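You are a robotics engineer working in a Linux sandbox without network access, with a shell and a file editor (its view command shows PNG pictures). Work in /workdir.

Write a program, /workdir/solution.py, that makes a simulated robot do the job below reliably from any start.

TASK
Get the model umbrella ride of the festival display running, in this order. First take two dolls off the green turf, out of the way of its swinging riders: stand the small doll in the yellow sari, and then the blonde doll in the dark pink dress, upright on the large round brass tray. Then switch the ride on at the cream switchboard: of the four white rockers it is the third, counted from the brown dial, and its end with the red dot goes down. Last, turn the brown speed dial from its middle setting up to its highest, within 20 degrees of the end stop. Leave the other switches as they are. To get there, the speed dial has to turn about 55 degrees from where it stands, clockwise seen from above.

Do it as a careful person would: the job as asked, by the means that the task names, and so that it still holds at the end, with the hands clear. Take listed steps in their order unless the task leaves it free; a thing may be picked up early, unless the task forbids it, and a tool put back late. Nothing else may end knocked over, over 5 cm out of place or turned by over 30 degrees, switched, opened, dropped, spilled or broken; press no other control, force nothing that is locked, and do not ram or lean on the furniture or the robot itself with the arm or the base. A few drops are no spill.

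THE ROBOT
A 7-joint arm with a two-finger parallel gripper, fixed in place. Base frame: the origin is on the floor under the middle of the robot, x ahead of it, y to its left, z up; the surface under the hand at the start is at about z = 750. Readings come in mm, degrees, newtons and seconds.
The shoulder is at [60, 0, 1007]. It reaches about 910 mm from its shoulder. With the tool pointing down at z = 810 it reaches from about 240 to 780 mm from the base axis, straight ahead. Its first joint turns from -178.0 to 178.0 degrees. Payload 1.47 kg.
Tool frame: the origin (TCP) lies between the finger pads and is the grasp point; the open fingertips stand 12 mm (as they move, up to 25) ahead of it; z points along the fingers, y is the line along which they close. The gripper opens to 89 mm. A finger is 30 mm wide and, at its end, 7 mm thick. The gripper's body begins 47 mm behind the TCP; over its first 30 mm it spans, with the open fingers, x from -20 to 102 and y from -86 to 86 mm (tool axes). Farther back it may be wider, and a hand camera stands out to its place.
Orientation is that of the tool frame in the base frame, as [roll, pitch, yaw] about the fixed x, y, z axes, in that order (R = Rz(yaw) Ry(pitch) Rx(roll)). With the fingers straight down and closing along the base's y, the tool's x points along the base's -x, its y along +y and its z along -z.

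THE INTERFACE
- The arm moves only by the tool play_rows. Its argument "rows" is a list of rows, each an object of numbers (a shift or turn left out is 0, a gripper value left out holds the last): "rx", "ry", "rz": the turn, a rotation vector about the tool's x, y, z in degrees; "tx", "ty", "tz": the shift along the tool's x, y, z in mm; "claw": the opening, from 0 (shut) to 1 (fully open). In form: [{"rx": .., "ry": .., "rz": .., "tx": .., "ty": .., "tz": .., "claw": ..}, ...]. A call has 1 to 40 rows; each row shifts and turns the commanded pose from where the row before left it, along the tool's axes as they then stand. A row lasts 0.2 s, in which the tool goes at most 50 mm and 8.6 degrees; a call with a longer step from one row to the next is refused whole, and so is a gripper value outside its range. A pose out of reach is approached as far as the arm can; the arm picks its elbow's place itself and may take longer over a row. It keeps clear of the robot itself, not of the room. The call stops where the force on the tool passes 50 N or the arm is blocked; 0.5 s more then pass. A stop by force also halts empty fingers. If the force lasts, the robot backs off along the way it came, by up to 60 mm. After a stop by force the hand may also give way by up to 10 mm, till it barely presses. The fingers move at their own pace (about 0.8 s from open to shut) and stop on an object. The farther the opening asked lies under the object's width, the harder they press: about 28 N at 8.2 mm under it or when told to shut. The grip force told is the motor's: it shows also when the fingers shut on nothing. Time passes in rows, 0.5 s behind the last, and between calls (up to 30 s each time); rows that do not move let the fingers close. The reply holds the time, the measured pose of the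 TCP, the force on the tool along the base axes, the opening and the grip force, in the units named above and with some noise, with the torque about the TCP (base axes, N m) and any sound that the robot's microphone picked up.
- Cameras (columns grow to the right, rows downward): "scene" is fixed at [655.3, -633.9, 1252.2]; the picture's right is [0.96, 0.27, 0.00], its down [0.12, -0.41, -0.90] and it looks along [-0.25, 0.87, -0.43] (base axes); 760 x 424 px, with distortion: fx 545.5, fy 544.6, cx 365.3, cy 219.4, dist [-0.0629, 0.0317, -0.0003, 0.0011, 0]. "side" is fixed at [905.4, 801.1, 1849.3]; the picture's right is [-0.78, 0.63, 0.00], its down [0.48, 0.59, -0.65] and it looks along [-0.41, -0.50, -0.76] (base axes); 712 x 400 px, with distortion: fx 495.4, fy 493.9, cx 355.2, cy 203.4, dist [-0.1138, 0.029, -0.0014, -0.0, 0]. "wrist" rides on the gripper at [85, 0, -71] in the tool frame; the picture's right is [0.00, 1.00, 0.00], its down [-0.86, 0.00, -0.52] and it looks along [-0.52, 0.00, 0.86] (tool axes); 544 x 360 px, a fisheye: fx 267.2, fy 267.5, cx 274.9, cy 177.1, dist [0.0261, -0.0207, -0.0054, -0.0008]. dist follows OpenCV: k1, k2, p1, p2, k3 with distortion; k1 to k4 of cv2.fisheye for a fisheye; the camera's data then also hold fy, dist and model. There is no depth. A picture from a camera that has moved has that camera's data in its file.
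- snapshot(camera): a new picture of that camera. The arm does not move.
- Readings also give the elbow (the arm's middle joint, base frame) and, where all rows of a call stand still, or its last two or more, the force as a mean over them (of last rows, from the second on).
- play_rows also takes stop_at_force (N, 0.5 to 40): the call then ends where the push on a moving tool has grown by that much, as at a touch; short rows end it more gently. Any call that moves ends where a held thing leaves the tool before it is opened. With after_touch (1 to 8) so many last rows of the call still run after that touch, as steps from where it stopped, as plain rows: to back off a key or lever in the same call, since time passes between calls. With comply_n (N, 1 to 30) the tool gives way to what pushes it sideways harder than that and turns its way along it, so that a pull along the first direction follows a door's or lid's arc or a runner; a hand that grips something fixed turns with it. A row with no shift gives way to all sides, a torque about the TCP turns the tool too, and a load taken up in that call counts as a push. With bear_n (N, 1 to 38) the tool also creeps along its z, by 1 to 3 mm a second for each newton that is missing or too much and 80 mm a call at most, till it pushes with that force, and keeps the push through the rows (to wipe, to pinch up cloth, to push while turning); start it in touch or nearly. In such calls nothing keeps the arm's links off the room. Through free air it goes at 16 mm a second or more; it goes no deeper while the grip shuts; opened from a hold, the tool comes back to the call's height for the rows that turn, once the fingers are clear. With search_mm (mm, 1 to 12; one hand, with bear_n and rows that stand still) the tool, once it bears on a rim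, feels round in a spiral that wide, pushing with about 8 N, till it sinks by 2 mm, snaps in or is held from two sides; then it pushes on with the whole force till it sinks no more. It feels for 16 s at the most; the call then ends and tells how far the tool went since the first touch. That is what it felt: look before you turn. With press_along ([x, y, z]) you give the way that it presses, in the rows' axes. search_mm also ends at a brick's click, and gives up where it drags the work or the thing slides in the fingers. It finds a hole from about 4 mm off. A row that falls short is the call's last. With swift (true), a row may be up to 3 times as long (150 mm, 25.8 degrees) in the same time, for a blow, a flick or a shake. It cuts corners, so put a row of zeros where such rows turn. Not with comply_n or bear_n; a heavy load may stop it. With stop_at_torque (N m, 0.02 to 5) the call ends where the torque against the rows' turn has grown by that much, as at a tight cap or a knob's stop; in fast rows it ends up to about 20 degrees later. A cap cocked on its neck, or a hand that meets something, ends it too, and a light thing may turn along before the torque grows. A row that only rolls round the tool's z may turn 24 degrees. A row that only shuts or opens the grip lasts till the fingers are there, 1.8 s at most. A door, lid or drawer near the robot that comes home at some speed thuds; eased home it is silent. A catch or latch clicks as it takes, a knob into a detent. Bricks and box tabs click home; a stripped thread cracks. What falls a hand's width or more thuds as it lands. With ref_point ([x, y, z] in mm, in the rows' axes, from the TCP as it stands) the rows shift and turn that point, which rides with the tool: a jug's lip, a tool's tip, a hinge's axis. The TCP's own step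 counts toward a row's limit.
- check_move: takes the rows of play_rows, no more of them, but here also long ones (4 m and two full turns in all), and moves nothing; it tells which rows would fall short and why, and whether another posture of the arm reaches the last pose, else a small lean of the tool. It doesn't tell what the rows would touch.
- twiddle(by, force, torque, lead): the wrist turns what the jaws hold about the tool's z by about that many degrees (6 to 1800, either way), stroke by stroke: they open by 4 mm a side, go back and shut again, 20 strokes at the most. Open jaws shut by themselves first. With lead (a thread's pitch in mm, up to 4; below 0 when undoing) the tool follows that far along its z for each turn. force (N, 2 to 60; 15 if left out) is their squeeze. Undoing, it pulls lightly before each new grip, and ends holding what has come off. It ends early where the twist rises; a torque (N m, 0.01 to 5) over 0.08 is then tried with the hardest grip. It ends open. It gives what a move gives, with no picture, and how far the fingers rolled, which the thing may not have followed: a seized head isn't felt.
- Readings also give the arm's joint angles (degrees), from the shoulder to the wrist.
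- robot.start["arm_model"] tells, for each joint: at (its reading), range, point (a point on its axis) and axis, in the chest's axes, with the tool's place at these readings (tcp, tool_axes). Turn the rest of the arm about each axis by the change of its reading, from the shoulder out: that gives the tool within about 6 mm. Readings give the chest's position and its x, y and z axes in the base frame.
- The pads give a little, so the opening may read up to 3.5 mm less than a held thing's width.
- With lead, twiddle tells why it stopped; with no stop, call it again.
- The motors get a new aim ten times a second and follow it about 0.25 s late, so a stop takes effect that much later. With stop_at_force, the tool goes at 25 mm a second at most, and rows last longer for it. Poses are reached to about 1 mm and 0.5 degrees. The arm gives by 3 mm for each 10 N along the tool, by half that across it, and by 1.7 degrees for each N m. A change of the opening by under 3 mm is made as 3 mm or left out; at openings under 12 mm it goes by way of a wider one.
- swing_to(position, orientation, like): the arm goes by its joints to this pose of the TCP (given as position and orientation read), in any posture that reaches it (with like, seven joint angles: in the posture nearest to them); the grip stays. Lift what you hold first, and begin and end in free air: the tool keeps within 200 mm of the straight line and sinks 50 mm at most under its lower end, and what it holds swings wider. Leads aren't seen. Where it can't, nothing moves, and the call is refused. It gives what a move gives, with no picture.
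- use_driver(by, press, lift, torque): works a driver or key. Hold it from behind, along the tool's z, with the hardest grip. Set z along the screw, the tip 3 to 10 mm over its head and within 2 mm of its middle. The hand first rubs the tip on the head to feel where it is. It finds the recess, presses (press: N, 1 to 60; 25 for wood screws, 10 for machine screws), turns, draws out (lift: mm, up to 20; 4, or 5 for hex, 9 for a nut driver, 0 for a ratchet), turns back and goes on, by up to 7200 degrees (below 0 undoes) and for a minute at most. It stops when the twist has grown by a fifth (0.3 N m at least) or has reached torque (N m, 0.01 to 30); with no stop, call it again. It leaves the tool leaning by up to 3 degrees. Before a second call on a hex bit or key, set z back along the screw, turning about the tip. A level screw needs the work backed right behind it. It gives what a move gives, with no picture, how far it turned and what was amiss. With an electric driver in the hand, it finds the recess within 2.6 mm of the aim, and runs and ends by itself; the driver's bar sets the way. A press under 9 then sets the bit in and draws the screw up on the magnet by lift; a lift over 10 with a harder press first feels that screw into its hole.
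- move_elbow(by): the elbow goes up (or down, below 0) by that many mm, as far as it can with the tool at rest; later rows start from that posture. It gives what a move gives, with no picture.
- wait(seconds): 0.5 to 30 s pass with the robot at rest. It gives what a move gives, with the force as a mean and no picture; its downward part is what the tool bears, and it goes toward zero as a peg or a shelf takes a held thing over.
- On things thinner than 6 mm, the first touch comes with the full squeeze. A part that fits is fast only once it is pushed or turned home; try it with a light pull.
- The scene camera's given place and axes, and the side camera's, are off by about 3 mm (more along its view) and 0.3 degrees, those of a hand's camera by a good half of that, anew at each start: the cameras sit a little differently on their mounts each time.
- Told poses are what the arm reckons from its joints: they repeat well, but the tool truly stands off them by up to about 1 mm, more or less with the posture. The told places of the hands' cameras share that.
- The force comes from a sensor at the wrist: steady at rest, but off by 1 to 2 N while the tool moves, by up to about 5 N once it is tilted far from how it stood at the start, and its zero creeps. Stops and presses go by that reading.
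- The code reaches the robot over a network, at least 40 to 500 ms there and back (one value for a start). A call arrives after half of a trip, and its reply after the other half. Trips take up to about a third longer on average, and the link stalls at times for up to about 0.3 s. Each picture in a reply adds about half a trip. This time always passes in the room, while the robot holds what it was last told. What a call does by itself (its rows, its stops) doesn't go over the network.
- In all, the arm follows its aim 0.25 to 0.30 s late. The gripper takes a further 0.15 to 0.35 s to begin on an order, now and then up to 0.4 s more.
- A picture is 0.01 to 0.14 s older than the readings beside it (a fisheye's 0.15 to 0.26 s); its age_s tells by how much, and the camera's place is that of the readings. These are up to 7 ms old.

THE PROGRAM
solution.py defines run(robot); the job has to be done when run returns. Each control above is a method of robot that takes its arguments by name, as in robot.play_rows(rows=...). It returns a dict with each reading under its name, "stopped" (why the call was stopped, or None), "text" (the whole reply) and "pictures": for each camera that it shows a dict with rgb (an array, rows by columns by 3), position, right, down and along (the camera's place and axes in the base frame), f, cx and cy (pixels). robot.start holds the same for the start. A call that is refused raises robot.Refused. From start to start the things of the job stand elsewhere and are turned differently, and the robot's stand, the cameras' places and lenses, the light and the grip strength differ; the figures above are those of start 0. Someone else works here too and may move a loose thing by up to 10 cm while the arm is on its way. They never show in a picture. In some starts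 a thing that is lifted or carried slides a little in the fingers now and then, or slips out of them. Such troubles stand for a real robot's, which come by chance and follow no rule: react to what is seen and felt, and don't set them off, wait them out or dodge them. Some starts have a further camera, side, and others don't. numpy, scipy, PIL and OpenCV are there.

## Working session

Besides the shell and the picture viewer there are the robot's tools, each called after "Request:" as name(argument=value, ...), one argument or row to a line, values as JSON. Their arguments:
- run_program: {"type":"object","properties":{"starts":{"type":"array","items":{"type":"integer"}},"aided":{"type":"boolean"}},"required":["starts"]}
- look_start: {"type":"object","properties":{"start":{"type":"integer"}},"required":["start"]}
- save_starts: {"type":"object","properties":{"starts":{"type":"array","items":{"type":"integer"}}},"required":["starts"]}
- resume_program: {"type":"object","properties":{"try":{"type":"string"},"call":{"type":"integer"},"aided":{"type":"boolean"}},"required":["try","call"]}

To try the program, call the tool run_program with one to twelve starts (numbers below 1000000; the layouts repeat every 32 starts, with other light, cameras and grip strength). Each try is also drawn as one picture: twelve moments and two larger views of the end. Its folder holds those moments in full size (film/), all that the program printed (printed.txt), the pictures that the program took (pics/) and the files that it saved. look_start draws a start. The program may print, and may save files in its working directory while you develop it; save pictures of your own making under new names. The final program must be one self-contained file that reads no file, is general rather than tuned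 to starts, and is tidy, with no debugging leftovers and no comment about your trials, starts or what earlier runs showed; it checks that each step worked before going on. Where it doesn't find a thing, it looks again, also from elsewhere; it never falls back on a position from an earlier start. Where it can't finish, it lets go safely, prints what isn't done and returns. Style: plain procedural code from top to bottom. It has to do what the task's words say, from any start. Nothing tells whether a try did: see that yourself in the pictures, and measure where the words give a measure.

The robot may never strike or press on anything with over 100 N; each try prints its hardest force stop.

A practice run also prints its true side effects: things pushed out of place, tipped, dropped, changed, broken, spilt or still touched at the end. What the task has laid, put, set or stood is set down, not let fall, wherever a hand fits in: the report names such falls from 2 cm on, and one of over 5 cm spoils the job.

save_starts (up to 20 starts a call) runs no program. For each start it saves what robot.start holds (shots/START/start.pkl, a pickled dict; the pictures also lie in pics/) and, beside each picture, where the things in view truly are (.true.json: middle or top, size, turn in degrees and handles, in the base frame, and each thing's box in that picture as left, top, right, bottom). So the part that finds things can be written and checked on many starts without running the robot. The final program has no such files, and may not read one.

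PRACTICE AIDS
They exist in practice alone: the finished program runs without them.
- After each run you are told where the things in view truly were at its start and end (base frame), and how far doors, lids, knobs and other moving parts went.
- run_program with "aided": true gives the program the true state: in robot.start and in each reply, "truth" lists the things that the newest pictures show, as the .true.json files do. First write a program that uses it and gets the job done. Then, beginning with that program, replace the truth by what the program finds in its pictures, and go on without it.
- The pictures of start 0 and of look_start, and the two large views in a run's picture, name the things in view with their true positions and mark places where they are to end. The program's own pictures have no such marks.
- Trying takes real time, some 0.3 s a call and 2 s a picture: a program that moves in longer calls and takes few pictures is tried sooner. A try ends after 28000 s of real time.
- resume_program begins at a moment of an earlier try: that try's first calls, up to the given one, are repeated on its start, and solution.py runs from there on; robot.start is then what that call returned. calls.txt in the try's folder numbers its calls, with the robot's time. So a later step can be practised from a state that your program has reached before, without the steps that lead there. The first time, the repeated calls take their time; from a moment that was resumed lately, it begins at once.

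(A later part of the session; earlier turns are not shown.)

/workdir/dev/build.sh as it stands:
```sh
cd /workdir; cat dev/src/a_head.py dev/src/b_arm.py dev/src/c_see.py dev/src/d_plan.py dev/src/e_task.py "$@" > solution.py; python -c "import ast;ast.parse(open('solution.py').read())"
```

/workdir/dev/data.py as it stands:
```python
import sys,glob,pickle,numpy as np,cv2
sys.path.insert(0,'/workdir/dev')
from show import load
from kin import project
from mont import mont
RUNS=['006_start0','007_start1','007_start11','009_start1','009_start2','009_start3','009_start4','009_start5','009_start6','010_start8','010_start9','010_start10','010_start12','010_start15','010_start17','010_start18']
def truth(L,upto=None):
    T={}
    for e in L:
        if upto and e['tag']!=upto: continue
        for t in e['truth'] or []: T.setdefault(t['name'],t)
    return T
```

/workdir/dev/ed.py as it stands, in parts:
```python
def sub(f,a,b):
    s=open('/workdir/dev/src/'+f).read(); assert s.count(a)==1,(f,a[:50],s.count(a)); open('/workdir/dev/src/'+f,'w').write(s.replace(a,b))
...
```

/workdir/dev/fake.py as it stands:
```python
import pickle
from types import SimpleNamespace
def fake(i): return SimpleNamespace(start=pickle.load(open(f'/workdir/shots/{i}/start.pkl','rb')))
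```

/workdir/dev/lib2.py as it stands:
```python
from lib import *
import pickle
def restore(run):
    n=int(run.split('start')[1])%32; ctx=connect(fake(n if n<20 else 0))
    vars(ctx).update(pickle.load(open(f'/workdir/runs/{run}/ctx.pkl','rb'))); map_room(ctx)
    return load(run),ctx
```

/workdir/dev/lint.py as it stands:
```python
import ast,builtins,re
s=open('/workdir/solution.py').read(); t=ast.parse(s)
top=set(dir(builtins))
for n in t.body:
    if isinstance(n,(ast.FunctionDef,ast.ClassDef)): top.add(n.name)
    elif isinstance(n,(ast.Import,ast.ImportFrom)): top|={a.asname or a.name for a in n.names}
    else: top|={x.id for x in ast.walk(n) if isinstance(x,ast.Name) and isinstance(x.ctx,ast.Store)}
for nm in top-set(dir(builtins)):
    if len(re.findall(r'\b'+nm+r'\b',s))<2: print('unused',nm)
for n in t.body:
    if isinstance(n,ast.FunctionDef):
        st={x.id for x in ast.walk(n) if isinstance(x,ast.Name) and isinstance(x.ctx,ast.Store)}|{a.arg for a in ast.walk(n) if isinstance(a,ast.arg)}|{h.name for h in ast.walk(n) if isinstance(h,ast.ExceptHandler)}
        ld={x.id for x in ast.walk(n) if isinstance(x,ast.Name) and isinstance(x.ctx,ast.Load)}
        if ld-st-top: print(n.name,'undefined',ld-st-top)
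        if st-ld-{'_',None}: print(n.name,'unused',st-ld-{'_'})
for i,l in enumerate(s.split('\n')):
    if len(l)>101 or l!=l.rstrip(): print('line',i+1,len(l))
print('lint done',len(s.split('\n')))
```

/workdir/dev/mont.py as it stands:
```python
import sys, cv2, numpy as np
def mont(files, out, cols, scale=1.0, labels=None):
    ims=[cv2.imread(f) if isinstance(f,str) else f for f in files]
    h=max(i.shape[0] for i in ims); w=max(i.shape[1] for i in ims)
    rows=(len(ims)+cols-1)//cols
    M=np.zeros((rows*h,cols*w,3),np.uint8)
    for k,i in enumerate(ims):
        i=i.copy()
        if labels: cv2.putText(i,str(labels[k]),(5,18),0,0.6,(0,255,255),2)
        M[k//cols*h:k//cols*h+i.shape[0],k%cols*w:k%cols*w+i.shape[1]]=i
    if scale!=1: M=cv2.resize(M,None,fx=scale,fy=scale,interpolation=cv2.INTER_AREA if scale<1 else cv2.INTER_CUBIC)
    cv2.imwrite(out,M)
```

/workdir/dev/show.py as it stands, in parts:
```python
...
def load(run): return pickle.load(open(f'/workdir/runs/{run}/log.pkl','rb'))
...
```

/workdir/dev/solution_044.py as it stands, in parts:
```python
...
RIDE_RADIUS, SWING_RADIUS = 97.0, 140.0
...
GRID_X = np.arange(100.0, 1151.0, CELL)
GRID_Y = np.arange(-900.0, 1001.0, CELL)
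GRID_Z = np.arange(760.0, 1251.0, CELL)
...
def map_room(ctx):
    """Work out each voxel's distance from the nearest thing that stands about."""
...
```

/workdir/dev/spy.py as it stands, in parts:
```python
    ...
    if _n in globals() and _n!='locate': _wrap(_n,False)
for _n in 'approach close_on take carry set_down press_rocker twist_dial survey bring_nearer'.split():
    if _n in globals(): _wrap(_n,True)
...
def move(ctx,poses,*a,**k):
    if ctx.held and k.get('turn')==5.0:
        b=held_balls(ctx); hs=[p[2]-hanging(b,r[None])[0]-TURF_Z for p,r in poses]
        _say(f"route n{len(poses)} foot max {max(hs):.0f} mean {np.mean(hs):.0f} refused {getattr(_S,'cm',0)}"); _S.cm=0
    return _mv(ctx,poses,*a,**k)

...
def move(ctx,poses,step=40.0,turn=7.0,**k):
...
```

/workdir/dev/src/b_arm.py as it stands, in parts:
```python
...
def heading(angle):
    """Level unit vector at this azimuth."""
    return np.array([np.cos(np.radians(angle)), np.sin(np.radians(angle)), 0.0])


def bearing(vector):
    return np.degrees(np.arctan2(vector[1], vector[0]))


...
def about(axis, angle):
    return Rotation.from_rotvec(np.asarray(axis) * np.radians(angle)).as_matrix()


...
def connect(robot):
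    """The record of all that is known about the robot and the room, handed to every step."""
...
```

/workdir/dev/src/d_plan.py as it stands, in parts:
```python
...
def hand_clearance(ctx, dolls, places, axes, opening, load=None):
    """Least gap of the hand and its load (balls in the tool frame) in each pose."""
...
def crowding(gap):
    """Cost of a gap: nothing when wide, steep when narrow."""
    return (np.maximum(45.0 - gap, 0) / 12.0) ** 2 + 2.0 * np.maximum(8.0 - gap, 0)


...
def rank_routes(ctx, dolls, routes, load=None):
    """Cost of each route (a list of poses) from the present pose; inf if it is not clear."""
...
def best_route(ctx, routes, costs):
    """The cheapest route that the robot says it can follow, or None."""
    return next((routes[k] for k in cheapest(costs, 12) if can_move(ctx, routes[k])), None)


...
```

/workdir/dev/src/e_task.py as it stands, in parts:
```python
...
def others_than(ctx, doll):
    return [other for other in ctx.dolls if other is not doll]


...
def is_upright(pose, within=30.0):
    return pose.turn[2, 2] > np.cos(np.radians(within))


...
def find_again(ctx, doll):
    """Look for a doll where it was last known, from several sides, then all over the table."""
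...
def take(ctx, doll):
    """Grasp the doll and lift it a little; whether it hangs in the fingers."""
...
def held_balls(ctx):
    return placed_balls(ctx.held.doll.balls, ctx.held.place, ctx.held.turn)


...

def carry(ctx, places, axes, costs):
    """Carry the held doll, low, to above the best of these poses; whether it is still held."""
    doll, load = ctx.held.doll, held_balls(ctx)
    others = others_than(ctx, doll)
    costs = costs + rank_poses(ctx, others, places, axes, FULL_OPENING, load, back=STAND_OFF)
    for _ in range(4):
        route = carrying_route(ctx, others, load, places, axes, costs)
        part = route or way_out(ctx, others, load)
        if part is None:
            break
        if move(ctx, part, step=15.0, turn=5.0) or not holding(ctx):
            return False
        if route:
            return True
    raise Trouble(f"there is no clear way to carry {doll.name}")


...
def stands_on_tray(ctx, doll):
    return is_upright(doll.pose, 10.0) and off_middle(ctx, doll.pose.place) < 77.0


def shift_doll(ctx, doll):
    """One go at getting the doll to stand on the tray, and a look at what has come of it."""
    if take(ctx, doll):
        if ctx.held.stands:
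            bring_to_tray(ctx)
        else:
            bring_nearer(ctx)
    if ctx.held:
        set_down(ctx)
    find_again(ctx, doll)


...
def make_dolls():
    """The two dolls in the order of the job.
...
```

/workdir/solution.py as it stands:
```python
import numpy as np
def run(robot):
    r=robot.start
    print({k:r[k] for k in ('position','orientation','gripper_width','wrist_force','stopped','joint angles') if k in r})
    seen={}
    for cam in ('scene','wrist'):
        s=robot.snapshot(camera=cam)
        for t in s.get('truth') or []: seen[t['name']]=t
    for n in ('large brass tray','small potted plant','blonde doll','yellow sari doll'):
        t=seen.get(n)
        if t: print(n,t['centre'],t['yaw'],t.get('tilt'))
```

```bash
cd /workdir; cp dev/solution_044.py solution.py; cd dev; cat lib.py | head -40; cat > t39.py <<'E'
from lib2 import *
import lib
run='046_start6022'
L,ctx=restore(run); M=pickle.load(open(f'/workdir/runs/{run}/moves.pkl','rb')); ctx.robot.start.update(M['start']); ctx.ride_radius=RIDE_RADIUS; map_room(ctx)
H=ndimage.grey_opening((ctx.solids*GRID_Z).max(2),size=(2,2))
ix=[i for i,x in enumerate(GRID_X) if 460<=x<=620]; iy=[j for j,y in enumerate(GRID_Y) if -100<=y<=160]
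print('    ',' '.join(f'{GRID_Y[j]:4.0f}' for j in iy))
for i in ix: print(f'{GRID_X[i]:4.0f}',' '.join(f'{H[i,j]:4.0f}' if H[i,j] else '   .' for j in iy))
E
python t39.py
```

```text
import sys,time,os; sys.path.insert(0,'/workdir/dev')
from data import load,RUNS,truth,mont
from fake import fake
for f in ('a_head','b_arm','c_see','d_plan','e_task'): exec(compile(open(f'/workdir/dev/src/{f}.py').read(),f,'exec'))
def view_of(ctx,e):
    ctx.place,ctx.axes,ctx.opening=e['place'],e['axes'],e['opening']; return make_view(ctx,e['pic'])
def setup(r):
    L=load(r); n=int(r.split('start')[1])%32; ctx=connect(fake(n if n<20 else 0))
    V=[view_of(ctx,e) for e in L if e['tag']=='survey']; balance_white(ctx,V); ctx.turf=map_turf(V); ctx.tray=find_tray(V)
    return L,ctx,V
def err(f,t): return (f.place[:2]-t['centre'][:2]).round(1).tolist(), round(wrap(bearing(f.turn[:,0])-t['yaw'])), round(f.fitness,2), round(f.pixels)
     -100  -90  -80  -70  -60  -50  -40  -30  -20  -10    0   10   20   30   40   50   60   70   80   90  100  110  120  130  140  150  160
 460    .    .    .    .    .    .    .    .    .    .    .    .    .    .    .    .    .    .    .    .    .    .    .    .    .    .    .
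 470    .    .    .    .    .    .    .    .    .    .    .    .    .    .    .    .    .    .    .    .    .    .    .    .    .    .    .
 480    .    .    .    .    .    .    .    .    .    .    .    .    .    .    .    .    .    .    .    .    .    .    .    .    .    .    .
 490    .    .    .  760  780  810  820  820    .    .    .    .    .    .    .    .    .    .    .    .    .    .    .    .    .    .    .
 500    .    .    .  760  780  810  840  840  790    .    .  870  870  870  850    .    .    .    .    .    .    .    .    .    .    .    .
 510    .    .  900  900  780  810  840  860  860    .    .  870  870  870  860  830    .    .    .    .    .    .    .    .    .    .    .
 520  890  890  900  900  890  880  840  860  860    .    .  860  860  860  860  870  880  880  880    .    .    .    .    .    .    .    .
 530  890  890  900  900  890  880  860  850    .    .    .    .    .  850  860  870  880  880  880    .    .    .    .    .    .    .    .
 540  900  900  900  900  890  870  860  850    .    .    .    .    .    .    .    .    .    .    .    .    .    .    .    .    .    .    .
 550  900  900  900  900  890  870  850    .    .    .    .    .    .    .    .    .    .    .    .    .    .    .    .    .    .    .    .
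 560  870  880  890  890  890  840    .    .    .    .    .    .    .    .    .    .    .    .    .    .    .    .    .    .    .    .    .
 570    .    .  890  890  820    .    .    .    .    .    .    .    .    .    .    .    .    .    .    .    .    .    .    .    .    .    .
 580    .    .  870  870    .    .    .    .    .    .    .    .    .    .    .    .    .    .    .    .    .    .    .    .    .    .    .
 590    .    .    .    .    .    .    .    .    .    .    .    .    .    .    .    .    .    .    .    .    .    .    .    .    .    .    .
 600    .    .    .    .    .    .    .    .    .    .    .    .    .    .    .    .    .    .    .    .    .    .    .    .    .    .    .
 610    .    .    .    .    .    .    .    .    .    .    .    .    .    .    .    .    .    .    .    .    .    .    .    .    .    .    .
 620    .    .    .    .    .    .    .    .    .    .    .    .    .    .    .    .    .    .    .    .    .    .    .    .    .    .    .
```

```bash
cd /workdir/dev; cp -r src src_v8; python - <<'E'
from ed import *
sub('e_task.py','''def carry(ctx, places, axes, costs):''','''def draw_clear(ctx):
    """Draw a lying doll lengthwise from what she lies against, so that she sweeps nothing aside."""
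    others, load = others_than(ctx, ctx.held.doll), held_balls(ctx)
    shifts = np.arange(-120.0, 121.0, 30.0)
    places = ctx.place + np.outer(shifts, heading(bearing(ctx.axes @ ctx.held.turn[:, 2])))
    routes = [[(place, ctx.axes)] for place in places]
    left = crowding(hand_clearance(ctx, others, places, ctx.axes, ctx.opening, load))
    route = best_route(ctx, routes, rank_routes(ctx, others, routes) + left + np.abs(shifts) / 30.0)
    if route:
        move(ctx, route, step=8.0)


def carry(ctx, places, axes, costs):''')
sub('e_task.py','''    if take(ctx, doll):
        if ctx.held.stands:''','''    if take(ctx, doll):
        if not is_upright(doll.pose):
            draw_clear(ctx)
        if ctx.held.stands:''')
E
cat > res.py <<'E'

import pickle as _p, base64 as _b, zlib as _z
def run(robot):
    C,S=_p.loads(_z.decompress(_b.b64decode(_BLOB)))
    robot.start={**robot.start,**S}
    ctx=connect(robot); place,axes,joints=ctx.place,ctx.axes,ctx.joints
    for k in ('gains','turf','tray','dial','ride','row','solids'): setattr(ctx,k,C[k])
    ctx.dolls=make_dolls(); map_room(ctx); _S.ctx=ctx
    sari,blonde=ctx.dolls
    sari.pose=C['dolls'][0].pose
    blonde.pose=SimpleNamespace(place=np.array([510.,180,780]),turn=about([1,0,0],95.0))
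    find_again(ctx,blonde)
    for _ in range(3):
        shift_doll(ctx,blonde)
        if stands_on_tray(ctx,blonde): break
E
python - <<'E'
import pickle,base64,zlib
C=pickle.load(open('/workdir/runs/046_start6022/ctx.pkl','rb')); M=pickle.load(open('/workdir/runs/046_start6022/moves.pkl','rb'))
C={k:C[k] for k in ('gains','turf','tray','dial','ride','row','solids','dolls')}
open('/workdir/dev/blob.py','w').write('\n_BLOB=%r\n'%base64.b64encode(zlib.compress(pickle.dumps((C,M['start'])))))
E
sed -i "s/'approach close_on take carry/'approach close_on take draw_clear carry/" spy.py; cd ..; sh dev/build.sh dev/blob.py dev/res.py dev/spy.py; ls -la solution.py
```

```text
-rw-r--r-- 1 agent agent 95390 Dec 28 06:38 solution.py
```

Request:
resume_program(
  try="045_start6022",
  call=129,
  aided=true,
)

```text
start 6022: the program ran to its end; ended at 385 s after 108 calls; force stops 0; side effects: none; picture: runs/049_start6022/film.png
truly, at the start (base frame, mm): yellow sari doll middle [609.0, 333.0, 841.0], turned 124.0 degrees; large brass tray middle [298.0, 103.0, 760.0], turned 177.0 degrees; blonde doll middle [779.0, 6.0, 842.0], turned 38.0 degrees; umbrella switch middle [574.0, -232.0, 802.0], turned to -0.0 degrees (shut 0.0, open 24.0); speed dial middle [575.0, -393.0, 813.0], turned to 60.0 degrees (shut 0.0, open 120.0); small potted plant middle [535.0, -14.0, 825.0], turned -90.0 degrees
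truly, at the end (base frame, mm): yellow sari doll middle [287.0, 153.0, 839.0], turned -148.0 degrees; large brass tray middle [298.0, 103.0, 760.0], turned 177.0 degrees; blonde doll middle [319.0, 68.0, 840.0], turned 136.0 degrees; umbrella switch middle [574.0, -232.0, 802.0], turned to -0.0 degrees (shut 0.0, open 24.0); speed dial middle [575.0, -393.0, 813.0], turned to 60.0 degrees (shut 0.0, open 120.0); blonde doll's left arm middle [304.0, 84.0, 839.0], turned to 0.1 degrees (shut 0.0, open 130.0); blonde doll's right arm middle [354.0, 57.0, 847.0], turned to 53.7 degrees (shut 0.0, open 130.0); clay dancer figurine middle [541.0, 537.0, 823.0], turned 2.0 degrees; blue-frocked doll rider middle [756.0, 259.0, 868.0], turned to -0.0 degrees (shut -70.0, open 70.0); small potted plant middle [529.0, -13.0, 825.0], turned -85.0 degrees; rose-frocked doll rider middle [756.0, 178.0, 868.0], turned to -0.0 degrees (shut -70.0, open 70.0); umbrella ride canopy middle [812.0, 219.0, 1041.0], turned to -0.0 degrees (shut 0.0, open 360.0)
truly, parts that move: umbrella switch turns from 0 (shut) to 24 (open) degrees: -0 at the start, -0 to -0 on the way, -0 at the end; speed dial turns from 0 (shut) to 120 (open) degrees: 60 at the start, 60 to 60 on the way, 60 at the end; carousel switch turns from 0 (shut) to 24 (open) degrees: -0 at the start, -0 to -0 on the way, -0 at the end; lights switch turns from 0 (shut) to 24 (open) degrees: 24 at the start, 24 to 24 on the way, 24 at the end; swing switch turns from 0 (shut) to 24 (open) degrees: -0 at the start, -0 to -0 on the way, -0 at the end; blonde doll's right arm turns from 0 (shut) to 130 (open) degrees: 62 at the start, 53.7 to 62 on the way, 53.7 at the end; umbrella ride canopy turns from 0 (shut) to 360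 (open) degrees: -0 at the start, -0 to -0 on the way, -0 at the end; rose-frocked doll rider turns from -70 (shut) to 70 (open) degrees: -0 at the start, -0 to -0 on the way, -0 at the end
```

```bash
cd /workdir; cat dev/drop.py; cat dev/brief.sh dev/lg.sh; grep -n "draw_clear\|take ->\|carry ->" runs/049_start6022/log.txt | cut -c1-170
```

```text
# ---- development test: let each doll fall once on the way
_mv3=move; _dropped=set()
def move(ctx,poses,step=40.0,turn=7.0,**k):
    h=ctx.held
    if h and turn==5.0 and h.doll.name not in _dropped:
        _dropped.add(h.doll.name)
        g=np.random.default_rng(int(abs(ctx.place).sum()*1000))
        if h.doll.soft and g.uniform()<0.5: return _mv3(ctx,poses,step=step,turn=turn,**k)
        n=max(1,int(len(poses)*g.uniform(0,0.85)**1.5))
        r=_mv3(ctx,poses[:n],step=step,turn=turn,**k)
        if r: return r
        p,a=ctx.place,ctx.axes
        _mv3(ctx,[(p,about(heading(g.uniform(0,360)),22.0 if h.doll.soft else 12.0)@a)])
        grip(ctx,FULL_OPENING); rest(ctx,1.0); _say(f"DROPPED {h.doll.name} at {p.round()}"); _mv3(ctx,[(p,a)])
        return "dropped"
    return _mv3(ctx,poses,step=step,turn=turn,**k)
for d in "$@"; do echo == $d; grep -E "^sari|^blonde|shut .*tilt|TROU|trouble|turn |open" $d/log.txt | sed -E 's/(F|T|tcp)=\[[^]]*\]//g; s/\.0\b//g; s/ +/ /g; s/z \[.*\] \[\]//' | cut -c1-100; done
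# usage: lg.sh RUN [grep -v pattern]
echo "== $1"; grep -v "look_at\|plan_grasps\|survey\|read_board${2:+\|$2}" runs/$1/log.txt | sed 's/   */ /g; s/, /,/g' | cut -c1-190
9: 250.1 take -> True tcp[512, 143, 826] w63.9 g27.3 J[2, 30, 30, 106, -37, 76, -28] [bl 510,104,761 y172 t100]
10: 254.2 draw_clear -> None tcp[540, 260, 826] w63.9 g27.4 J[16, 46, 30, 79, -38, 89, -24] [bl 537,221,760 y172 t100]
12: 259.2   carry -> True tcp[493, 372, 825] w63.9 g27.3 J[27, 47, 34, 81, -47, 85, -35] [bl 510,337,758 y-158 t101]
24: 322.9 take -> True tcp[545, 297, 823] w63.6 g26.8 J[24, 33, -4, 98, 37, 60, 58] [bl 517,348,780 y-158 t95]
25: 324.1 draw_clear -> None tcp[545, 297, 823] w63.6 g26.8 J[24, 33, -4, 98, 37, 60, 58] [bl 517,348,780 y-158 t94]
27: 336.1 carry -> True tcp[319, 57, 938] w58.5 g26.7 J[47, 1, -62, 132, 30, 100, -160] [bl 315,62,785 y60 t9]
32: 343.9 carry -> True tcp[334, 59, 945] w58.5 g26.7 J[-46, 54, 79, 105, -22, 127, -158] [bl 320,64,797 y135 t3]
```

```bash
cd /workdir; sh dev/build.sh; python dev/lint.py; sh dev/build.sh dev/spy.py dev/drop.py
```

```text
lint done 1711
```

Request:
run_program(
  starts=[7000,7001,7002,7003,7004,7005,7006,7007],
  aided=true,
)

```text
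start 7000: the program ran to its end; ended at 457 s after 230 calls; force stops 0; side effects: none; picture: runs/050_start7000/film.png
truly, at the start (base frame, mm): yellow sari doll middle [703.0, 330.0, 841.0], turned 65.0 degrees; large brass tray middle [328.0, 123.0, 760.0], turned 72.0 degrees; blonde doll middle [934.0, 55.0, 842.0], turned 46.0 degrees; umbrella switch middle [574.0, -32.0, 802.0], turned to -0.0 degrees (shut 0.0, open 24.0); speed dial middle [575.0, -193.0, 813.0], turned to 60.0 degrees (shut 0.0, open 120.0); carousel switch middle [574.0, -79.0, 802.0], turned to -0.0 degrees (shut 0.0, open 24.0); swing switch middle [574.0, 15.0, 802.0], turned to -0.0 degrees (shut 0.0, open 24.0); lights switch middle [576.0, -126.0, 802.0], turned to 24.0 degrees (shut 0.0, open 24.0); small potted plant middle [573.0, 149.0, 825.0], turned -90.0 degrees
truly, at the end (base frame, mm): yellow sari doll middle [319.0, 169.0, 839.0], turned 172.0 degrees; large brass tray middle [328.0, 123.0, 760.0], turned 72.0 degrees; blonde doll middle [339.0, 60.0, 840.0], turned 135.0 degrees; umbrella switch middle [576.0, -32.0, 802.0], turned to 24.0 degrees (shut 0.0, open 24.0); speed dial middle [575.0, -193.0, 813.0], turned to 113.5 degrees (shut 0.0, open 120.0); lights switch middle [576.0, -126.0, 802.0], turned to 24.0 degrees (shut 0.0, open 24.0); blonde doll's right arm middle [373.0, 48.0, 847.0], turned to 51.7 degrees (shut 0.0, open 130.0); carousel switch middle [574.0, -79.0, 802.0], turned to -0.0 degrees (shut 0.0, open 24.0); swing switch middle [574.0, 15.0, 802.0], turned to -0.0 degrees (shut 0.0, open 24.0); blonde doll's left arm middle [325.0, 77.0, 839.0], turned to 3.8 degrees (shut 0.0, open 130.0)
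truly, parts that move: umbrella switch turns from 0 (shut) to 24 (open) degrees: -0 at the start, -0 to 24 on the way, 24 at the end; speed dial turns from 0 (shut) to 120 (open) degrees: 60 at the start, 59.8 to 113.5 on the way, 113.5 at the end; carousel switch turns from 0 (shut) to 24 (open) degrees: -0 at the start, -0 to -0 on the way, -0 at the end; swing switch turns from 0 (shut) to 24 (open) degrees: -0 at the start, -0 to -0 on the way, -0 at the end; lights switch turns from 0 (shut) to 24 (open) degrees: 24 at the start, 24 to 24 on the way, 24 at the end; spray bottle trigger turns from 0 (shut) to 20 (open) degrees: -0 at the start, -0 to -0 on the way, -0 at the end; canopy tassel turns from -60 (shut) to 60 (open) degrees: 0 at the start, 0 to 2.4 on the way, 2.4 at the end; umbrella ride canopy turns from 0 (shut) to 360 (open) degrees: -0 at the start, -0 to 3463.7 on the way, 3463.7 at the end
The job is done.

start 7001: the program ran to its end; ended at 374 s after 238 calls; force stops 0; side effects: doll sari tipped; doll sari was dropped, not set down; yellow sari doll was let fall 7 cm into its place; picture: runs/050_start7001/film.png
truly, at the start (base frame, mm): yellow sari doll middle [704.0, 295.0, 841.0], turned 12.0 degrees; large brass tray middle [325.0, -32.0, 760.0], turned -96.0 degrees; blonde doll middle [810.0, -115.0, 842.0], turned 119.0 degrees; umbrella switch middle [574.0, -332.0, 802.0], turned to -0.0 degrees (shut 0.0, open 24.0); speed dial middle [575.0, -493.0, 813.0], turned to 60.0 degrees (shut 0.0, open 120.0); sponge middle [300.0, -540.0, 766.0]
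truly, at the end (base frame, mm): yellow sari doll middle [766.0, 205.0, 803.0], turned 7.0 degrees; large brass tray middle [325.0, -32.0, 760.0], turned -96.0 degrees; blonde doll middle [810.0, -115.0, 842.0], turned 119.0 degrees; umbrella switch middle [574.0, -332.0, 802.0], turned to -0.0 degrees (shut 0.0, open 24.0); speed dial middle [575.0, -493.0, 813.0], turned to 60.0 degrees (shut 0.0, open 120.0); small potted plant middle [537.0, -114.0, 825.0], turned -90.0 degrees; swing switch middle [574.0, -285.0, 802.0], turned to -0.0 degrees (shut 0.0, open 24.0)
truly, parts that move: umbrella switch turns from 0 (shut) to 24 (open) degrees: -0 at the start, -0 to -0 on the way, -0 at the end; speed dial turns from 0 (shut) to 120 (open) degrees: 60 at the start, 60 to 60 on the way, 60 at the end; swing switch turns from 0 (shut) to 24 (open) degrees: -0 at the start, -0 to -0 on the way, -0 at the end; carousel switch turns from 0 (shut) to 24 (open) degrees: -0 at the start, -0 to -0 on the way, -0 at the end; lights switch turns from 0 (shut) to 24 (open) degrees: 24 at the start, 24 to 24 on the way, 24 at the end; canopy tassel turns from -60 (shut) to 60 (open) degrees: 0 at the start, 0 to 0 on the way, 0 at the end; umbrella ride canopy turns from 0 (shut) to 360 (open) degrees: -0 at the start, -0 to -0 on the way, -0 at the end; rose-frocked doll rider turns from -70 (shut) to 70 (open) degrees: -0 at the start, -1.6 to 1.5 on the way, 0.1 at the end
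While standing the doll in the yellow sari on the tray: there is no way to take the doll in the yellow sari.
While standing the doll in the yellow sari on the tray: there is no way to take the doll in the yellow sari.
While standing the doll in the yellow sari on the tray: there is no way to take the doll in the yellow sari.
While standing the doll in the yellow sari on the tray: there is no way to take the doll in the yellow sari.
Not done: standing the doll in the yellow sari on the tray; standing the blonde doll on the tray; switching the ride on; turning the dial up; taking the hand clear.

start 7002: the program ran to its end; ended at 489 s after 302 calls; force stops 1, the hardest at 50 N; side effects: none; picture: runs/050_start7002/film.png
truly, at the start (base frame, mm): yellow sari doll middle [780.0, 304.0, 841.0], turned 48.0 degrees; large brass tray middle [380.0, -233.0, 760.0], turned 170.0 degrees; blonde doll middle [912.0, 26.0, 842.0], turned 86.0 degrees; umbrella switch middle [624.0, -282.0, 802.0], turned to -0.0 degrees (shut 0.0, open 24.0); speed dial middle [625.0, -443.0, 813.0], turned to 60.0 degrees (shut 0.0, open 120.0)
truly, at the end (base frame, mm): yellow sari doll middle [336.0, -264.0, 839.0], turned -100.0 degrees; large brass tray middle [381.0, -232.0, 760.0], turned 170.0 degrees; blonde doll middle [426.0, -201.0, 840.0], turned 169.0 degrees; umbrella switch middle [625.0, -282.0, 802.0], turned to 24.0 degrees (shut 0.0, open 24.0); speed dial middle [625.0, -443.0, 813.0], turned to 114.9 degrees (shut 0.0, open 120.0); blonde doll's right arm middle [460.0, -194.0, 844.0], turned to 39.9 degrees (shut 0.0, open 130.0); swing switch middle [624.0, -235.0, 802.0], turned to -0.0 degrees (shut 0.0, open 24.0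); carousel switch middle [624.0, -329.0, 802.0], turned to -0.0 degrees (shut 0.0, open 24.0)
truly, parts that move: umbrella switch turns from 0 (shut) to 24 (open) degrees: -0 at the start, -0 to 24 on the way, 24 at the end; speed dial turns from 0 (shut) to 120 (open) degrees: 60 at the start, 60 to 114.9 on the way, 114.9 at the end; swing switch turns from 0 (shut) to 24 (open) degrees: -0 at the start, -0 to -0 on the way, -0 at the end; canopy tassel turns from -60 (shut) to 60 (open) degrees: 0 at the start, 0 to 0 on the way, 0 at the end; umbrella ride canopy turns from 0 (shut) to 360 (open) degrees: -0 at the start, -0 to 2925.8 on the way, 2925.8 at the end; blue-frocked doll rider turns from -70 (shut) to 70 (open) degrees: -0 at the start, -0 to 8.7 on the way, 3.2 at the end; rose-frocked doll rider turns from -70 (shut) to 70 (open) degrees: -0 at the start, -0 to 8.5 on the way, 3.2 at the end; black-hatted doll rider turns from -70 (shut) to 70 (open) degrees: 0 at the start, 0 to 3.6 on the way, 3.6 at the end
The job is done.

start 7003: the program ran to its end; ended at 631 s after 334 calls; force stops 0; side effects: none; picture: runs/050_start7003/film.png
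truly, at the start (base frame, mm): yellow sari doll middle [639.0, 358.0, 841.0], turned -159.0 degrees; large brass tray middle [346.0, 362.0, 760.0], turned 165.0 degrees; blonde doll middle [941.0, 60.0, 842.0], turned 83.0 degrees; umbrella switch middle [574.0, -132.0, 802.0], turned to -0.0 degrees (shut 0.0, open 24.0); speed dial middle [575.0, -293.0, 813.0], turned to 60.0 degrees (shut 0.0, open 120.0); small potted plant middle [573.0, 178.0, 825.0], turned -90.0 degrees; clay dancer figurine middle [541.0, 637.0, 823.0], turned 2.0 degrees; blue-frocked doll rider middle [756.0, 359.0, 868.0], turned to -0.0 degrees (shut -70.0, open 70.0); umbrella ride canopy middle [812.0, 319.0, 1041.0], turned to -0.0 degrees (shut 0.0, open 360.0); rose-frocked doll rider middle [756.0, 278.0, 868.0], turned to -0.0 degrees (shut -70.0, open 70.0)
truly, at the end (base frame, mm): yellow sari doll middle [329.0, 405.0, 839.0], turned 159.0 degrees; large brass tray middle [346.0, 362.0, 760.0], turned 165.0 degrees; blonde doll middle [370.0, 311.0, 840.0], turned 22.0 degrees; umbrella switch middle [575.0, -132.0, 802.0], turned to 24.0 degrees (shut 0.0, open 24.0); speed dial middle [575.0, -293.0, 813.0], turned to 114.9 degrees (shut 0.0, open 120.0); carousel switch middle [574.0, -179.0, 802.0], turned to -0.0 degrees (shut 0.0, open 24.0); lights switch middle [575.0, -226.0, 802.0], turned to 24.0 degrees (shut 0.0, open 24.0); swing switch middle [574.0, -85.0, 802.0], turned to -0.0 degrees (shut 0.0, open 24.0)
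truly, parts that move: umbrella switch turns from 0 (shut) to 24 (open) degrees: -0 at the start, -0 to 24 on the way, 24 at the end; speed dial turns from 0 (shut) to 120 (open) degrees: 60 at the start, 60 to 114.9 on the way, 114.9 at the end; blue-frocked doll rider turns from -70 (shut) to 70 (open) degrees: -0 at the start, -0 to 3.5 on the way, 3.2 at the end; umbrella ride canopy turns from 0 (shut) to 360 (open) degrees: -0 at the start, -0 to 3442 on the way, 3442 at the end; rose-frocked doll rider turns from -70 (shut) to 70 (open) degrees: -0 at the start, -0.7 to 3.2 on the way, 3.2 at the end; lights switch turns from 0 (shut) to 24 (open) degrees: 24 at the start, 24 to 24 on the way, 24 at the end; carousel switch turns from 0 (shut) to 24 (open) degrees: -0 at the start, -0 to -0 on the way, -0 at the end; swing switch turns from 0 (shut) to 24 (open) degrees: -0 at the start, -0 to -0 on the way, -0 at the end
The job is done.

start 7004: the program ran to its end; ended at 457 s after 271 calls; force stops 0; side effects: none; picture: runs/050_start7004/film.png
truly, at the start (base frame, mm): yellow sari doll middle [662.0, 349.0, 841.0], turned -49.0 degrees; large brass tray middle [393.0, 137.0, 760.0], turned -147.0 degrees; blonde doll middle [789.0, -54.0, 842.0], turned 29.0 degrees; umbrella switch middle [624.0, -282.0, 802.0], turned to -0.0 degrees (shut 0.0, open 24.0); speed dial middle [625.0, -443.0, 813.0], turned to 60.0 degrees (shut 0.0, open 120.0); carousel switch middle [624.0, -329.0, 802.0], turned to -0.0 degrees (shut 0.0, open 24.0); swing switch middle [624.0, -235.0, 802.0], turned to -0.0 degrees (shut 0.0, open 24.0); lights switch middle [625.0, -376.0, 802.0], turned to 24.0 degrees (shut 0.0, open 24.0);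 small potted plant middle [623.0, -96.0, 825.0], turned -90.0 degrees; sponge middle [350.0, -490.0, 766.0]; blonde doll's right arm middle [770.0, -85.0, 851.0], turned to 62.0 degrees (shut 0.0, open 130.0)
truly, at the end (base frame, mm): yellow sari doll middle [392.0, 188.0, 839.0], turned 11.0 degrees; large brass tray middle [393.0, 137.0, 760.0], turned -147.0 degrees; blonde doll middle [389.0, 75.0, 840.0], turned -27.0 degrees; umbrella switch middle [625.0, -282.0, 802.0], turned to 24.0 degrees (shut 0.0, open 24.0); speed dial middle [625.0, -443.0, 813.0], turned to 114.2 degrees (shut 0.0, open 120.0); swing switch middle [624.0, -235.0, 802.0], turned to -0.0 degrees (shut 0.0, open 24.0); carousel switch middle [624.0, -329.0, 802.0], turned to -0.0 degrees (shut 0.0, open 24.0); small potted plant middle [623.0, -97.0, 825.0], turned -91.0 degrees
truly, parts that move: umbrella switch turns from 0 (shut) to 24 (open) degrees: -0 at the start, -0 to 24 on the way, 24 at the end; speed dial turns from 0 (shut) to 120 (open) degrees: 60 at the start, 60 to 114.2 on the way, 114.2 at the end; carousel switch turns from 0 (shut) to 24 (open) degrees: -0 at the start, -0 to -0 on the way, -0 at the end; swing switch turns from 0 (shut) to 24 (open) degrees: -0 at the start, -0 to -0 on the way, -0 at the end; lights switch turns from 0 (shut) to 24 (open) degrees: 24 at the start, 24 to 24 on the way, 24 at the end; blonde doll's right arm turns from 0 (shut) to 130 (open) degrees: 62 at the start, 52.8 to 62 on the way, 52.8 at the end; canopy tassel turns from -60 (shut) to 60 (open) degrees: 0 at the start, 0 to 0 on the way, 0 at the end; umbrella ride canopy turns from 0 (shut) to 360 (open) degrees: -0 at the start, -0 to 2873.5 on the way, 2873.5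 at the end
The job is done.

start 7005: the program ran to its end; ended at 554 s after 385 calls; force stops 0; side effects: doll pink tipped; doll pink was dropped, not set down; picture: runs/050_start7005/film.png
truly, at the start (base frame, mm): yellow sari doll middle [560.0, 424.0, 841.0], turned 44.0 degrees; large brass tray middle [357.0, -121.0, 760.0], turned -77.0 degrees; blonde doll middle [947.0, -41.0, 842.0], turned -79.0 degrees; umbrella switch middle [574.0, -232.0, 802.0], turned to -0.0 degrees (shut 0.0, open 24.0); speed dial middle [575.0, -393.0, 813.0], turned to 60.0 degrees (shut 0.0, open 120.0); small potted plant middle [573.0, 77.0, 825.0], turned -90.0 degrees; swing switch middle [574.0, -185.0, 802.0], turned to -0.0 degrees (shut 0.0, open 24.0); rose-frocked doll rider middle [756.0, 178.0, 868.0], turned to -0.0 degrees (shut -70.0, open 70.0); carousel switch middle [574.0, -279.0, 802.0], turned to -0.0 degrees (shut 0.0, open 24.0)
truly, at the end (base frame, mm): yellow sari doll middle [377.0, -152.0, 839.0], turned -109.0 degrees; large brass tray middle [357.0, -121.0, 760.0], turned -77.0 degrees; blonde doll middle [923.0, 113.0, 786.0], turned 1.0 degrees; umbrella switch middle [574.0, -232.0, 802.0], turned to -0.0 degrees (shut 0.0, open 24.0); speed dial middle [575.0, -393.0, 813.0], turned to 60.0 degrees (shut 0.0, open 120.0); swing switch middle [574.0, -185.0, 802.0], turned to -0.0 degrees (shut 0.0, open 24.0); carousel switch middle [574.0, -279.0, 802.0], turned to -0.0 degrees (shut 0.0, open 24.0); lights switch middle [575.0, -326.0, 802.0], turned to 24.0 degrees (shut 0.0, open 24.0)
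truly, parts that move: umbrella switch turns from 0 (shut) to 24 (open) degrees: -0 at the start, -0 to -0 on the way, -0 at the end; speed dial turns from 0 (shut) to 120 (open) degrees: 60 at the start, 60 to 60 on the way, 60 at the end; swing switch turns from 0 (shut) to 24 (open) degrees: -0 at the start, -0 to -0 on the way, -0 at the end; rose-frocked doll rider turns from -70 (shut) to 70 (open) degrees: -0 at the start, -0 to -0 on the way, -0 at the end; carousel switch turns from 0 (shut) to 24 (open) degrees: -0 at the start, -0 to -0 on the way, -0 at the end; lights switch turns from 0 (shut) to 24 (open) degrees: 24 at the start, 24 to 24 on the way, 24 at the end; canopy tassel turns from -60 (shut) to 60 (open) degrees: 0 at the start, 0 to 0 on the way, 0 at the end; umbrella ride canopy turns from 0 (shut) to 360 (open) degrees: -0 at the start, -0 to -0 on the way, -0 at the end
While standing the blonde doll on the tray: there is no way to take the blonde doll.
While standing the blonde doll on the tray: there is no way to take the blonde doll.
While standing the blonde doll on the tray: there is no way to take the blonde doll.
While standing the blonde doll on the tray: there is no way to take the blonde doll.
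Not done: standing the blonde doll on the tray; switching the ride on; turning the dial up; taking the hand clear.

start 7006: the program ran to its end; ended at 408 s after 222 calls; force stops 1, the hardest at 50 N; side effects: none; picture: runs/050_start7006/film.png
truly, at the start (base frame, mm): yellow sari doll middle [661.0, 192.0, 841.0], turned -149.0 degrees; large brass tray middle [359.0, -197.0, 760.0], turned -45.0 degrees; blonde doll middle [903.0, -168.0, 842.0], turned 51.0 degrees; umbrella switch middle [574.0, -432.0, 802.0], turned to -0.0 degrees (shut 0.0, open 24.0); speed dial middle [575.0, -593.0, 813.0], turned to 60.0 degrees (shut 0.0, open 120.0); umbrella ride canopy middle [812.0, 19.0, 1041.0], turned to -0.0 degrees (shut 0.0, open 360.0); blue-frocked doll rider middle [756.0, 59.0, 868.0], turned to -0.0 degrees (shut -70.0, open 70.0); rose-frocked doll rider middle [756.0, -22.0, 868.0], turned to -0.0 degrees (shut -70.0, open 70.0); clay dancer figurine middle [541.0, 337.0, 823.0], turned 2.0 degrees
truly, at the end (base frame, mm): yellow sari doll middle [358.0, -247.0, 839.0], turned 63.0 degrees; large brass tray middle [359.0, -197.0, 760.0], turned -45.0 degrees; blonde doll middle [366.0, -138.0, 840.0], turned -148.0 degrees; umbrella switch middle [575.0, -432.0, 802.0], turned to 24.0 degrees (shut 0.0, open 24.0); speed dial middle [575.0, -593.0, 813.0], turned to 115.0 degrees (shut 0.0, open 120.0); blonde doll's left arm middle [346.0, -147.0, 839.0], turned to 4.9 degrees (shut 0.0, open 130.0); blonde doll's right arm middle [385.0, -107.0, 847.0], turned to 52.3 degrees (shut 0.0, open 130.0); swing switch middle [574.0, -385.0, 802.0], turned to -0.0 degrees (shut 0.0, open 24.0)
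truly, parts that move: umbrella switch turns from 0 (shut) to 24 (open) degrees: -0 at the start, -0 to 24 on the way, 24 at the end; speed dial turns from 0 (shut) to 120 (open) degrees: 60 at the start, 60 to 115 on the way, 115 at the end; umbrella ride canopy turns from 0 (shut) to 360 (open) degrees: -0 at the start, -0 to 3421.5 on the way, 3421.5 at the end; blue-frocked doll rider turns from -70 (shut) to 70 (open) degrees: -0 at the start, -0 to 5.3 on the way, 3.2 at the end; rose-frocked doll rider turns from -70 (shut) to 70 (open) degrees: -0 at the start, -1 to 3.2 on the way, 3.2 at the end; swing switch turns from 0 (shut) to 24 (open) degrees: -0 at the start, -0 to -0 on the way, -0 at the end; canopy tassel turns from -60 (shut) to 60 (open) degrees: 0 at the start, 0 to 0 on the way, 0 at the end; carousel pompon turns from -70 (shut) to 70 (open) degrees: 0 at the start, 0 to 0 on the way, 0 at the end
The job is done.

start 7007: the program ran to its end; ended at 392 s after 255 calls; force stops 1, the hardest at 50 N; side effects: none; picture: runs/050_start7007/film.png
truly, at the start (base frame, mm): yellow sari doll middle [646.0, 576.0, 841.0], turned -17.0 degrees; large brass tray middle [368.0, 260.0, 760.0], turned 134.0 degrees; blonde doll middle [748.0, 318.0, 842.0], turned -165.0 degrees; umbrella switch middle [624.0, 68.0, 802.0], turned to -0.0 degrees (shut 0.0, open 24.0); speed dial middle [625.0, -93.0, 813.0], turned to 60.0 degrees (shut 0.0, open 120.0); sponge middle [350.0, -140.0, 766.0]; spray bottle trigger middle [463.0, -484.0, 975.0], turned to -0.0 degrees (shut 0.0, open 20.0); spray bottle middle [450.0, -450.0, 885.0], turned 110.0 degrees
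truly, at the end (base frame, mm): yellow sari doll middle [358.0, 313.0, 839.0], turned -69.0 degrees; large brass tray middle [368.0, 260.0, 760.0], turned 134.0 degrees; blonde doll middle [384.0, 215.0, 840.0], turned 7.0 degrees; umbrella switch middle [626.0, 68.0, 802.0], turned to 24.0 degrees (shut 0.0, open 24.0); speed dial middle [625.0, -93.0, 813.0], turned to 113.9 degrees (shut 0.0, open 120.0); lights switch middle [626.0, -26.0, 802.0], turned to 24.0 degrees (shut 0.0, open 24.0); carousel switch middle [624.0, 21.0, 802.0], turned to -0.0 degrees (shut 0.0, open 24.0); swing switch middle [624.0, 115.0, 802.0], turned to -0.0 degrees (shut 0.0, open 24.0); blonde doll's right arm middle [353.0, 194.0, 847.0], turned to 53.1 degrees (shut 0.0, open 130.0); blonde doll's left arm middle [406.0, 215.0, 839.0], turned to 4.5 degrees (shut 0.0, open 130.0); sponge middle [350.0, -140.0, 766.0]
truly, parts that move: umbrella switch turns from 0 (shut) to 24 (open) degrees: -0 at the start, -0 to 24 on the way, 24 at the end; speed dial turns from 0 (shut) to 120 (open) degrees: 60 at the start, 60 to 113.9 on the way, 113.9 at the end; spray bottle trigger turns from 0 (shut) to 20 (open) degrees: -0 at the start, -0 to -0 on the way, -0 at the end; lights switch turns from 0 (shut) to 24 (open) degrees: 24 at the start, 24 to 24 on the way, 24 at the end; carousel switch turns from 0 (shut) to 24 (open) degrees: -0 at the start, -0 to -0 on the way, -0 at the end; swing switch turns from 0 (shut) to 24 (open) degrees: -0 at the start, -0 to -0 on the way, -0 at the end; umbrella ride canopy turns from 0 (shut) to 360 (open) degrees: -0 at the start, -0 to 1542.8 on the way, 1542.8 at the end; blonde doll's left arm turns from 0 (shut) to 130 (open) degrees: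 6 at the start, 4.5 to 6 on the way, 4.5 at the end
The job is done.
```

```bash
cd /workdir; sh dev/lg.sh 050_start7001 | tail -22; sh dev/lg.sh 050_start7005 | grep -A14 "DROPPED the blonde"; cat dev/show.py; grep "look_at" runs/050_start7001/log.txt | head; grep -A8 "DROPPED the blonde" runs/050_start7005/log.txt | grep look_at
```

```text
== 050_start7001
 35.1 sighting -> pose([702,296,841] y8 t0 q1.62 tot12079) [ye 704,295,756 y12 t0]
 35.1 sighting -> pose([808,-114,841] y120 t0 q1.88 tot17119) [bl 810,-115,756 y119 t0]
 73.0 sighting -> pose([703,298,841] y15 t0 q1.62 tot6927) [ye 704,295,756 y12 t0]
 77.4 sighting -> pose([702,298,841] y15 t0 q1.63 tot15303) [ye 704,295,756 y12 t0]
 83.9 approach -> grasp(z132 up0 az-15 tilt30 S) tcp[705,300,888] w88.9 g0.0 J[30,38,-1,84,-32,40,67] [ye 704,295,756 y12 t0]
 96.6 close_on -> None tcp[705,300,887] w31.8 g23.8 J[30,39,-1,84,-32,40,66] [ye 707,300,756 y14 t1]
 100.3 take -> True tcp[706,300,926] w31.8 g23.3 J[30,36,0,82,-30,45,63] [ye 706,299,795 y14 t1]
 100.3 route n1 foot max 38 mean 38 refused 0
 108.2 DROPPED the doll in the yellow sari at [705. 299. 928.]
 110.0 carry -> False tcp[705,300,928] w88.9 g0.0 J[30,36,0,81,-30,45,63] [ye 766,205,742 y7 t79]
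 117.7 set_down -> None tcp[667,310,998] w88.9 g0.2 J[32,27,0,84,-28,52,62] [ye 766,205,742 y7 t79]
 128.5 sighting -> pose([776,214,793] y-152 t90 q1.61 tot12609) [ye 766,205,742 y7 t79]
 135.4 sighting -> pose([766,204,806] y-4 t81 q1.57 tot19406) [ye 766,205,742 y7 t79]
 135.4 approach RAISED Trouble('there is no way to take the doll in the yellow sari')
 135.4 take RAISED Trouble('there is no way to take the doll in the yellow sari')
 203.1 approach RAISED Trouble('there is no way to take the doll in the yellow sari')
 203.1 take RAISED Trouble('there is no way to take the doll in the yellow sari')
 266.9 approach RAISED Trouble('there is no way to take the doll in the yellow sari')
 266.9 take RAISED Trouble('there is no way to take the doll in the yellow sari')
 330.5 approach RAISED Trouble('there is no way to take the doll in the yellow sari')
 330.5 take RAISED Trouble('there is no way to take the doll in the yellow sari')
 332.2 DROPPED the blonde doll at [948. -30. 946.]
 333.2 ELBOW sw0.17 gap49 [357.0,-9.0,1019.0] -> pred [353.0,21.0,959.0] real [352.0,-24.0,1058.0] J[-6.0,78.0,23.0,22.0,-39.0,31.0,28.0] -> [-6.0,70.0,11.0,38.0,-52.0,16.0,47.0]
 333.2 carry -> False tcp[948,-31,946] w88.7 g0.1 J[-6,70,11,38,-52,16,47] [bl 923,113,737 y1 t87]
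 339.9 set_down -> None tcp[880,-16,985] w88.7 g0.1 J[-2,45,-3,72,-63,6,70] [bl 923,113,737 y1 t87]
 349.8 sighting -> pose([922,110,791] y1 t85 q1.51 tot10446) [bl 923,113,737 y1 t87]
 362.0 sighting -> pose([922,108,790] y-1 t83 q1.40 tot15969) [bl 923,113,737 y1 t87]
 362.0 approach RAISED Trouble('there is no way to take the blonde doll')
 362.0 take RAISED Trouble('there is no way to take the blonde doll')
 419.1 approach RAISED Trouble('there is no way to take the blonde doll')
 419.1 take RAISED Trouble('there is no way to take the blonde doll')
 467.5 approach RAISED Trouble('there is no way to take the blonde doll')
 467.5 take RAISED Trouble('there is no way to take the blonde doll')
 521.9 approach RAISED Trouble('there is no way to take the blonde doll')
 521.9 take RAISED Trouble('there is no way to take the blonde doll')
import sys,pickle,cv2,numpy as np
sys.path.insert(0,'/workdir/dev')
from mont import mont
def load(run): return pickle.load(open(f'/workdir/runs/{run}/log.pkl','rb'))
if __name__=='__main__':
    # args: cols scale RUN:i,j ...
    I=[];T=[]
    for a in sys.argv[3:]:
        r,t=a.split(':'); L=load(r)
        for i in t.split(','): I.append(L[int(i)]['pic']['rgb'][...,::-1].copy()); T.append(f'{r} {i}')
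    mont(I,'/workdir/dev/t.png',int(sys.argv[1]),float(sys.argv[2]),T)
  49.8 look_at -> view8
  62.6 look_at -> view9
 122.7 look_at -> view12
 128.5 look_at -> view13
 135.4 look_at -> view14
 190.8 look_at -> view24
 203.1 look_at -> view25
 254.8 look_at -> view35
 266.9 look_at -> view36
 318.0 look_at -> view46
 344.3 look_at -> view29
 349.8 look_at -> view30
 362.0 look_at -> view31
```

```bash
cd /workdir; python dev/show.py 3 0.95 050_start7001:12,13,14 050_start7005:29,30,31
```

```text
(no output)
```

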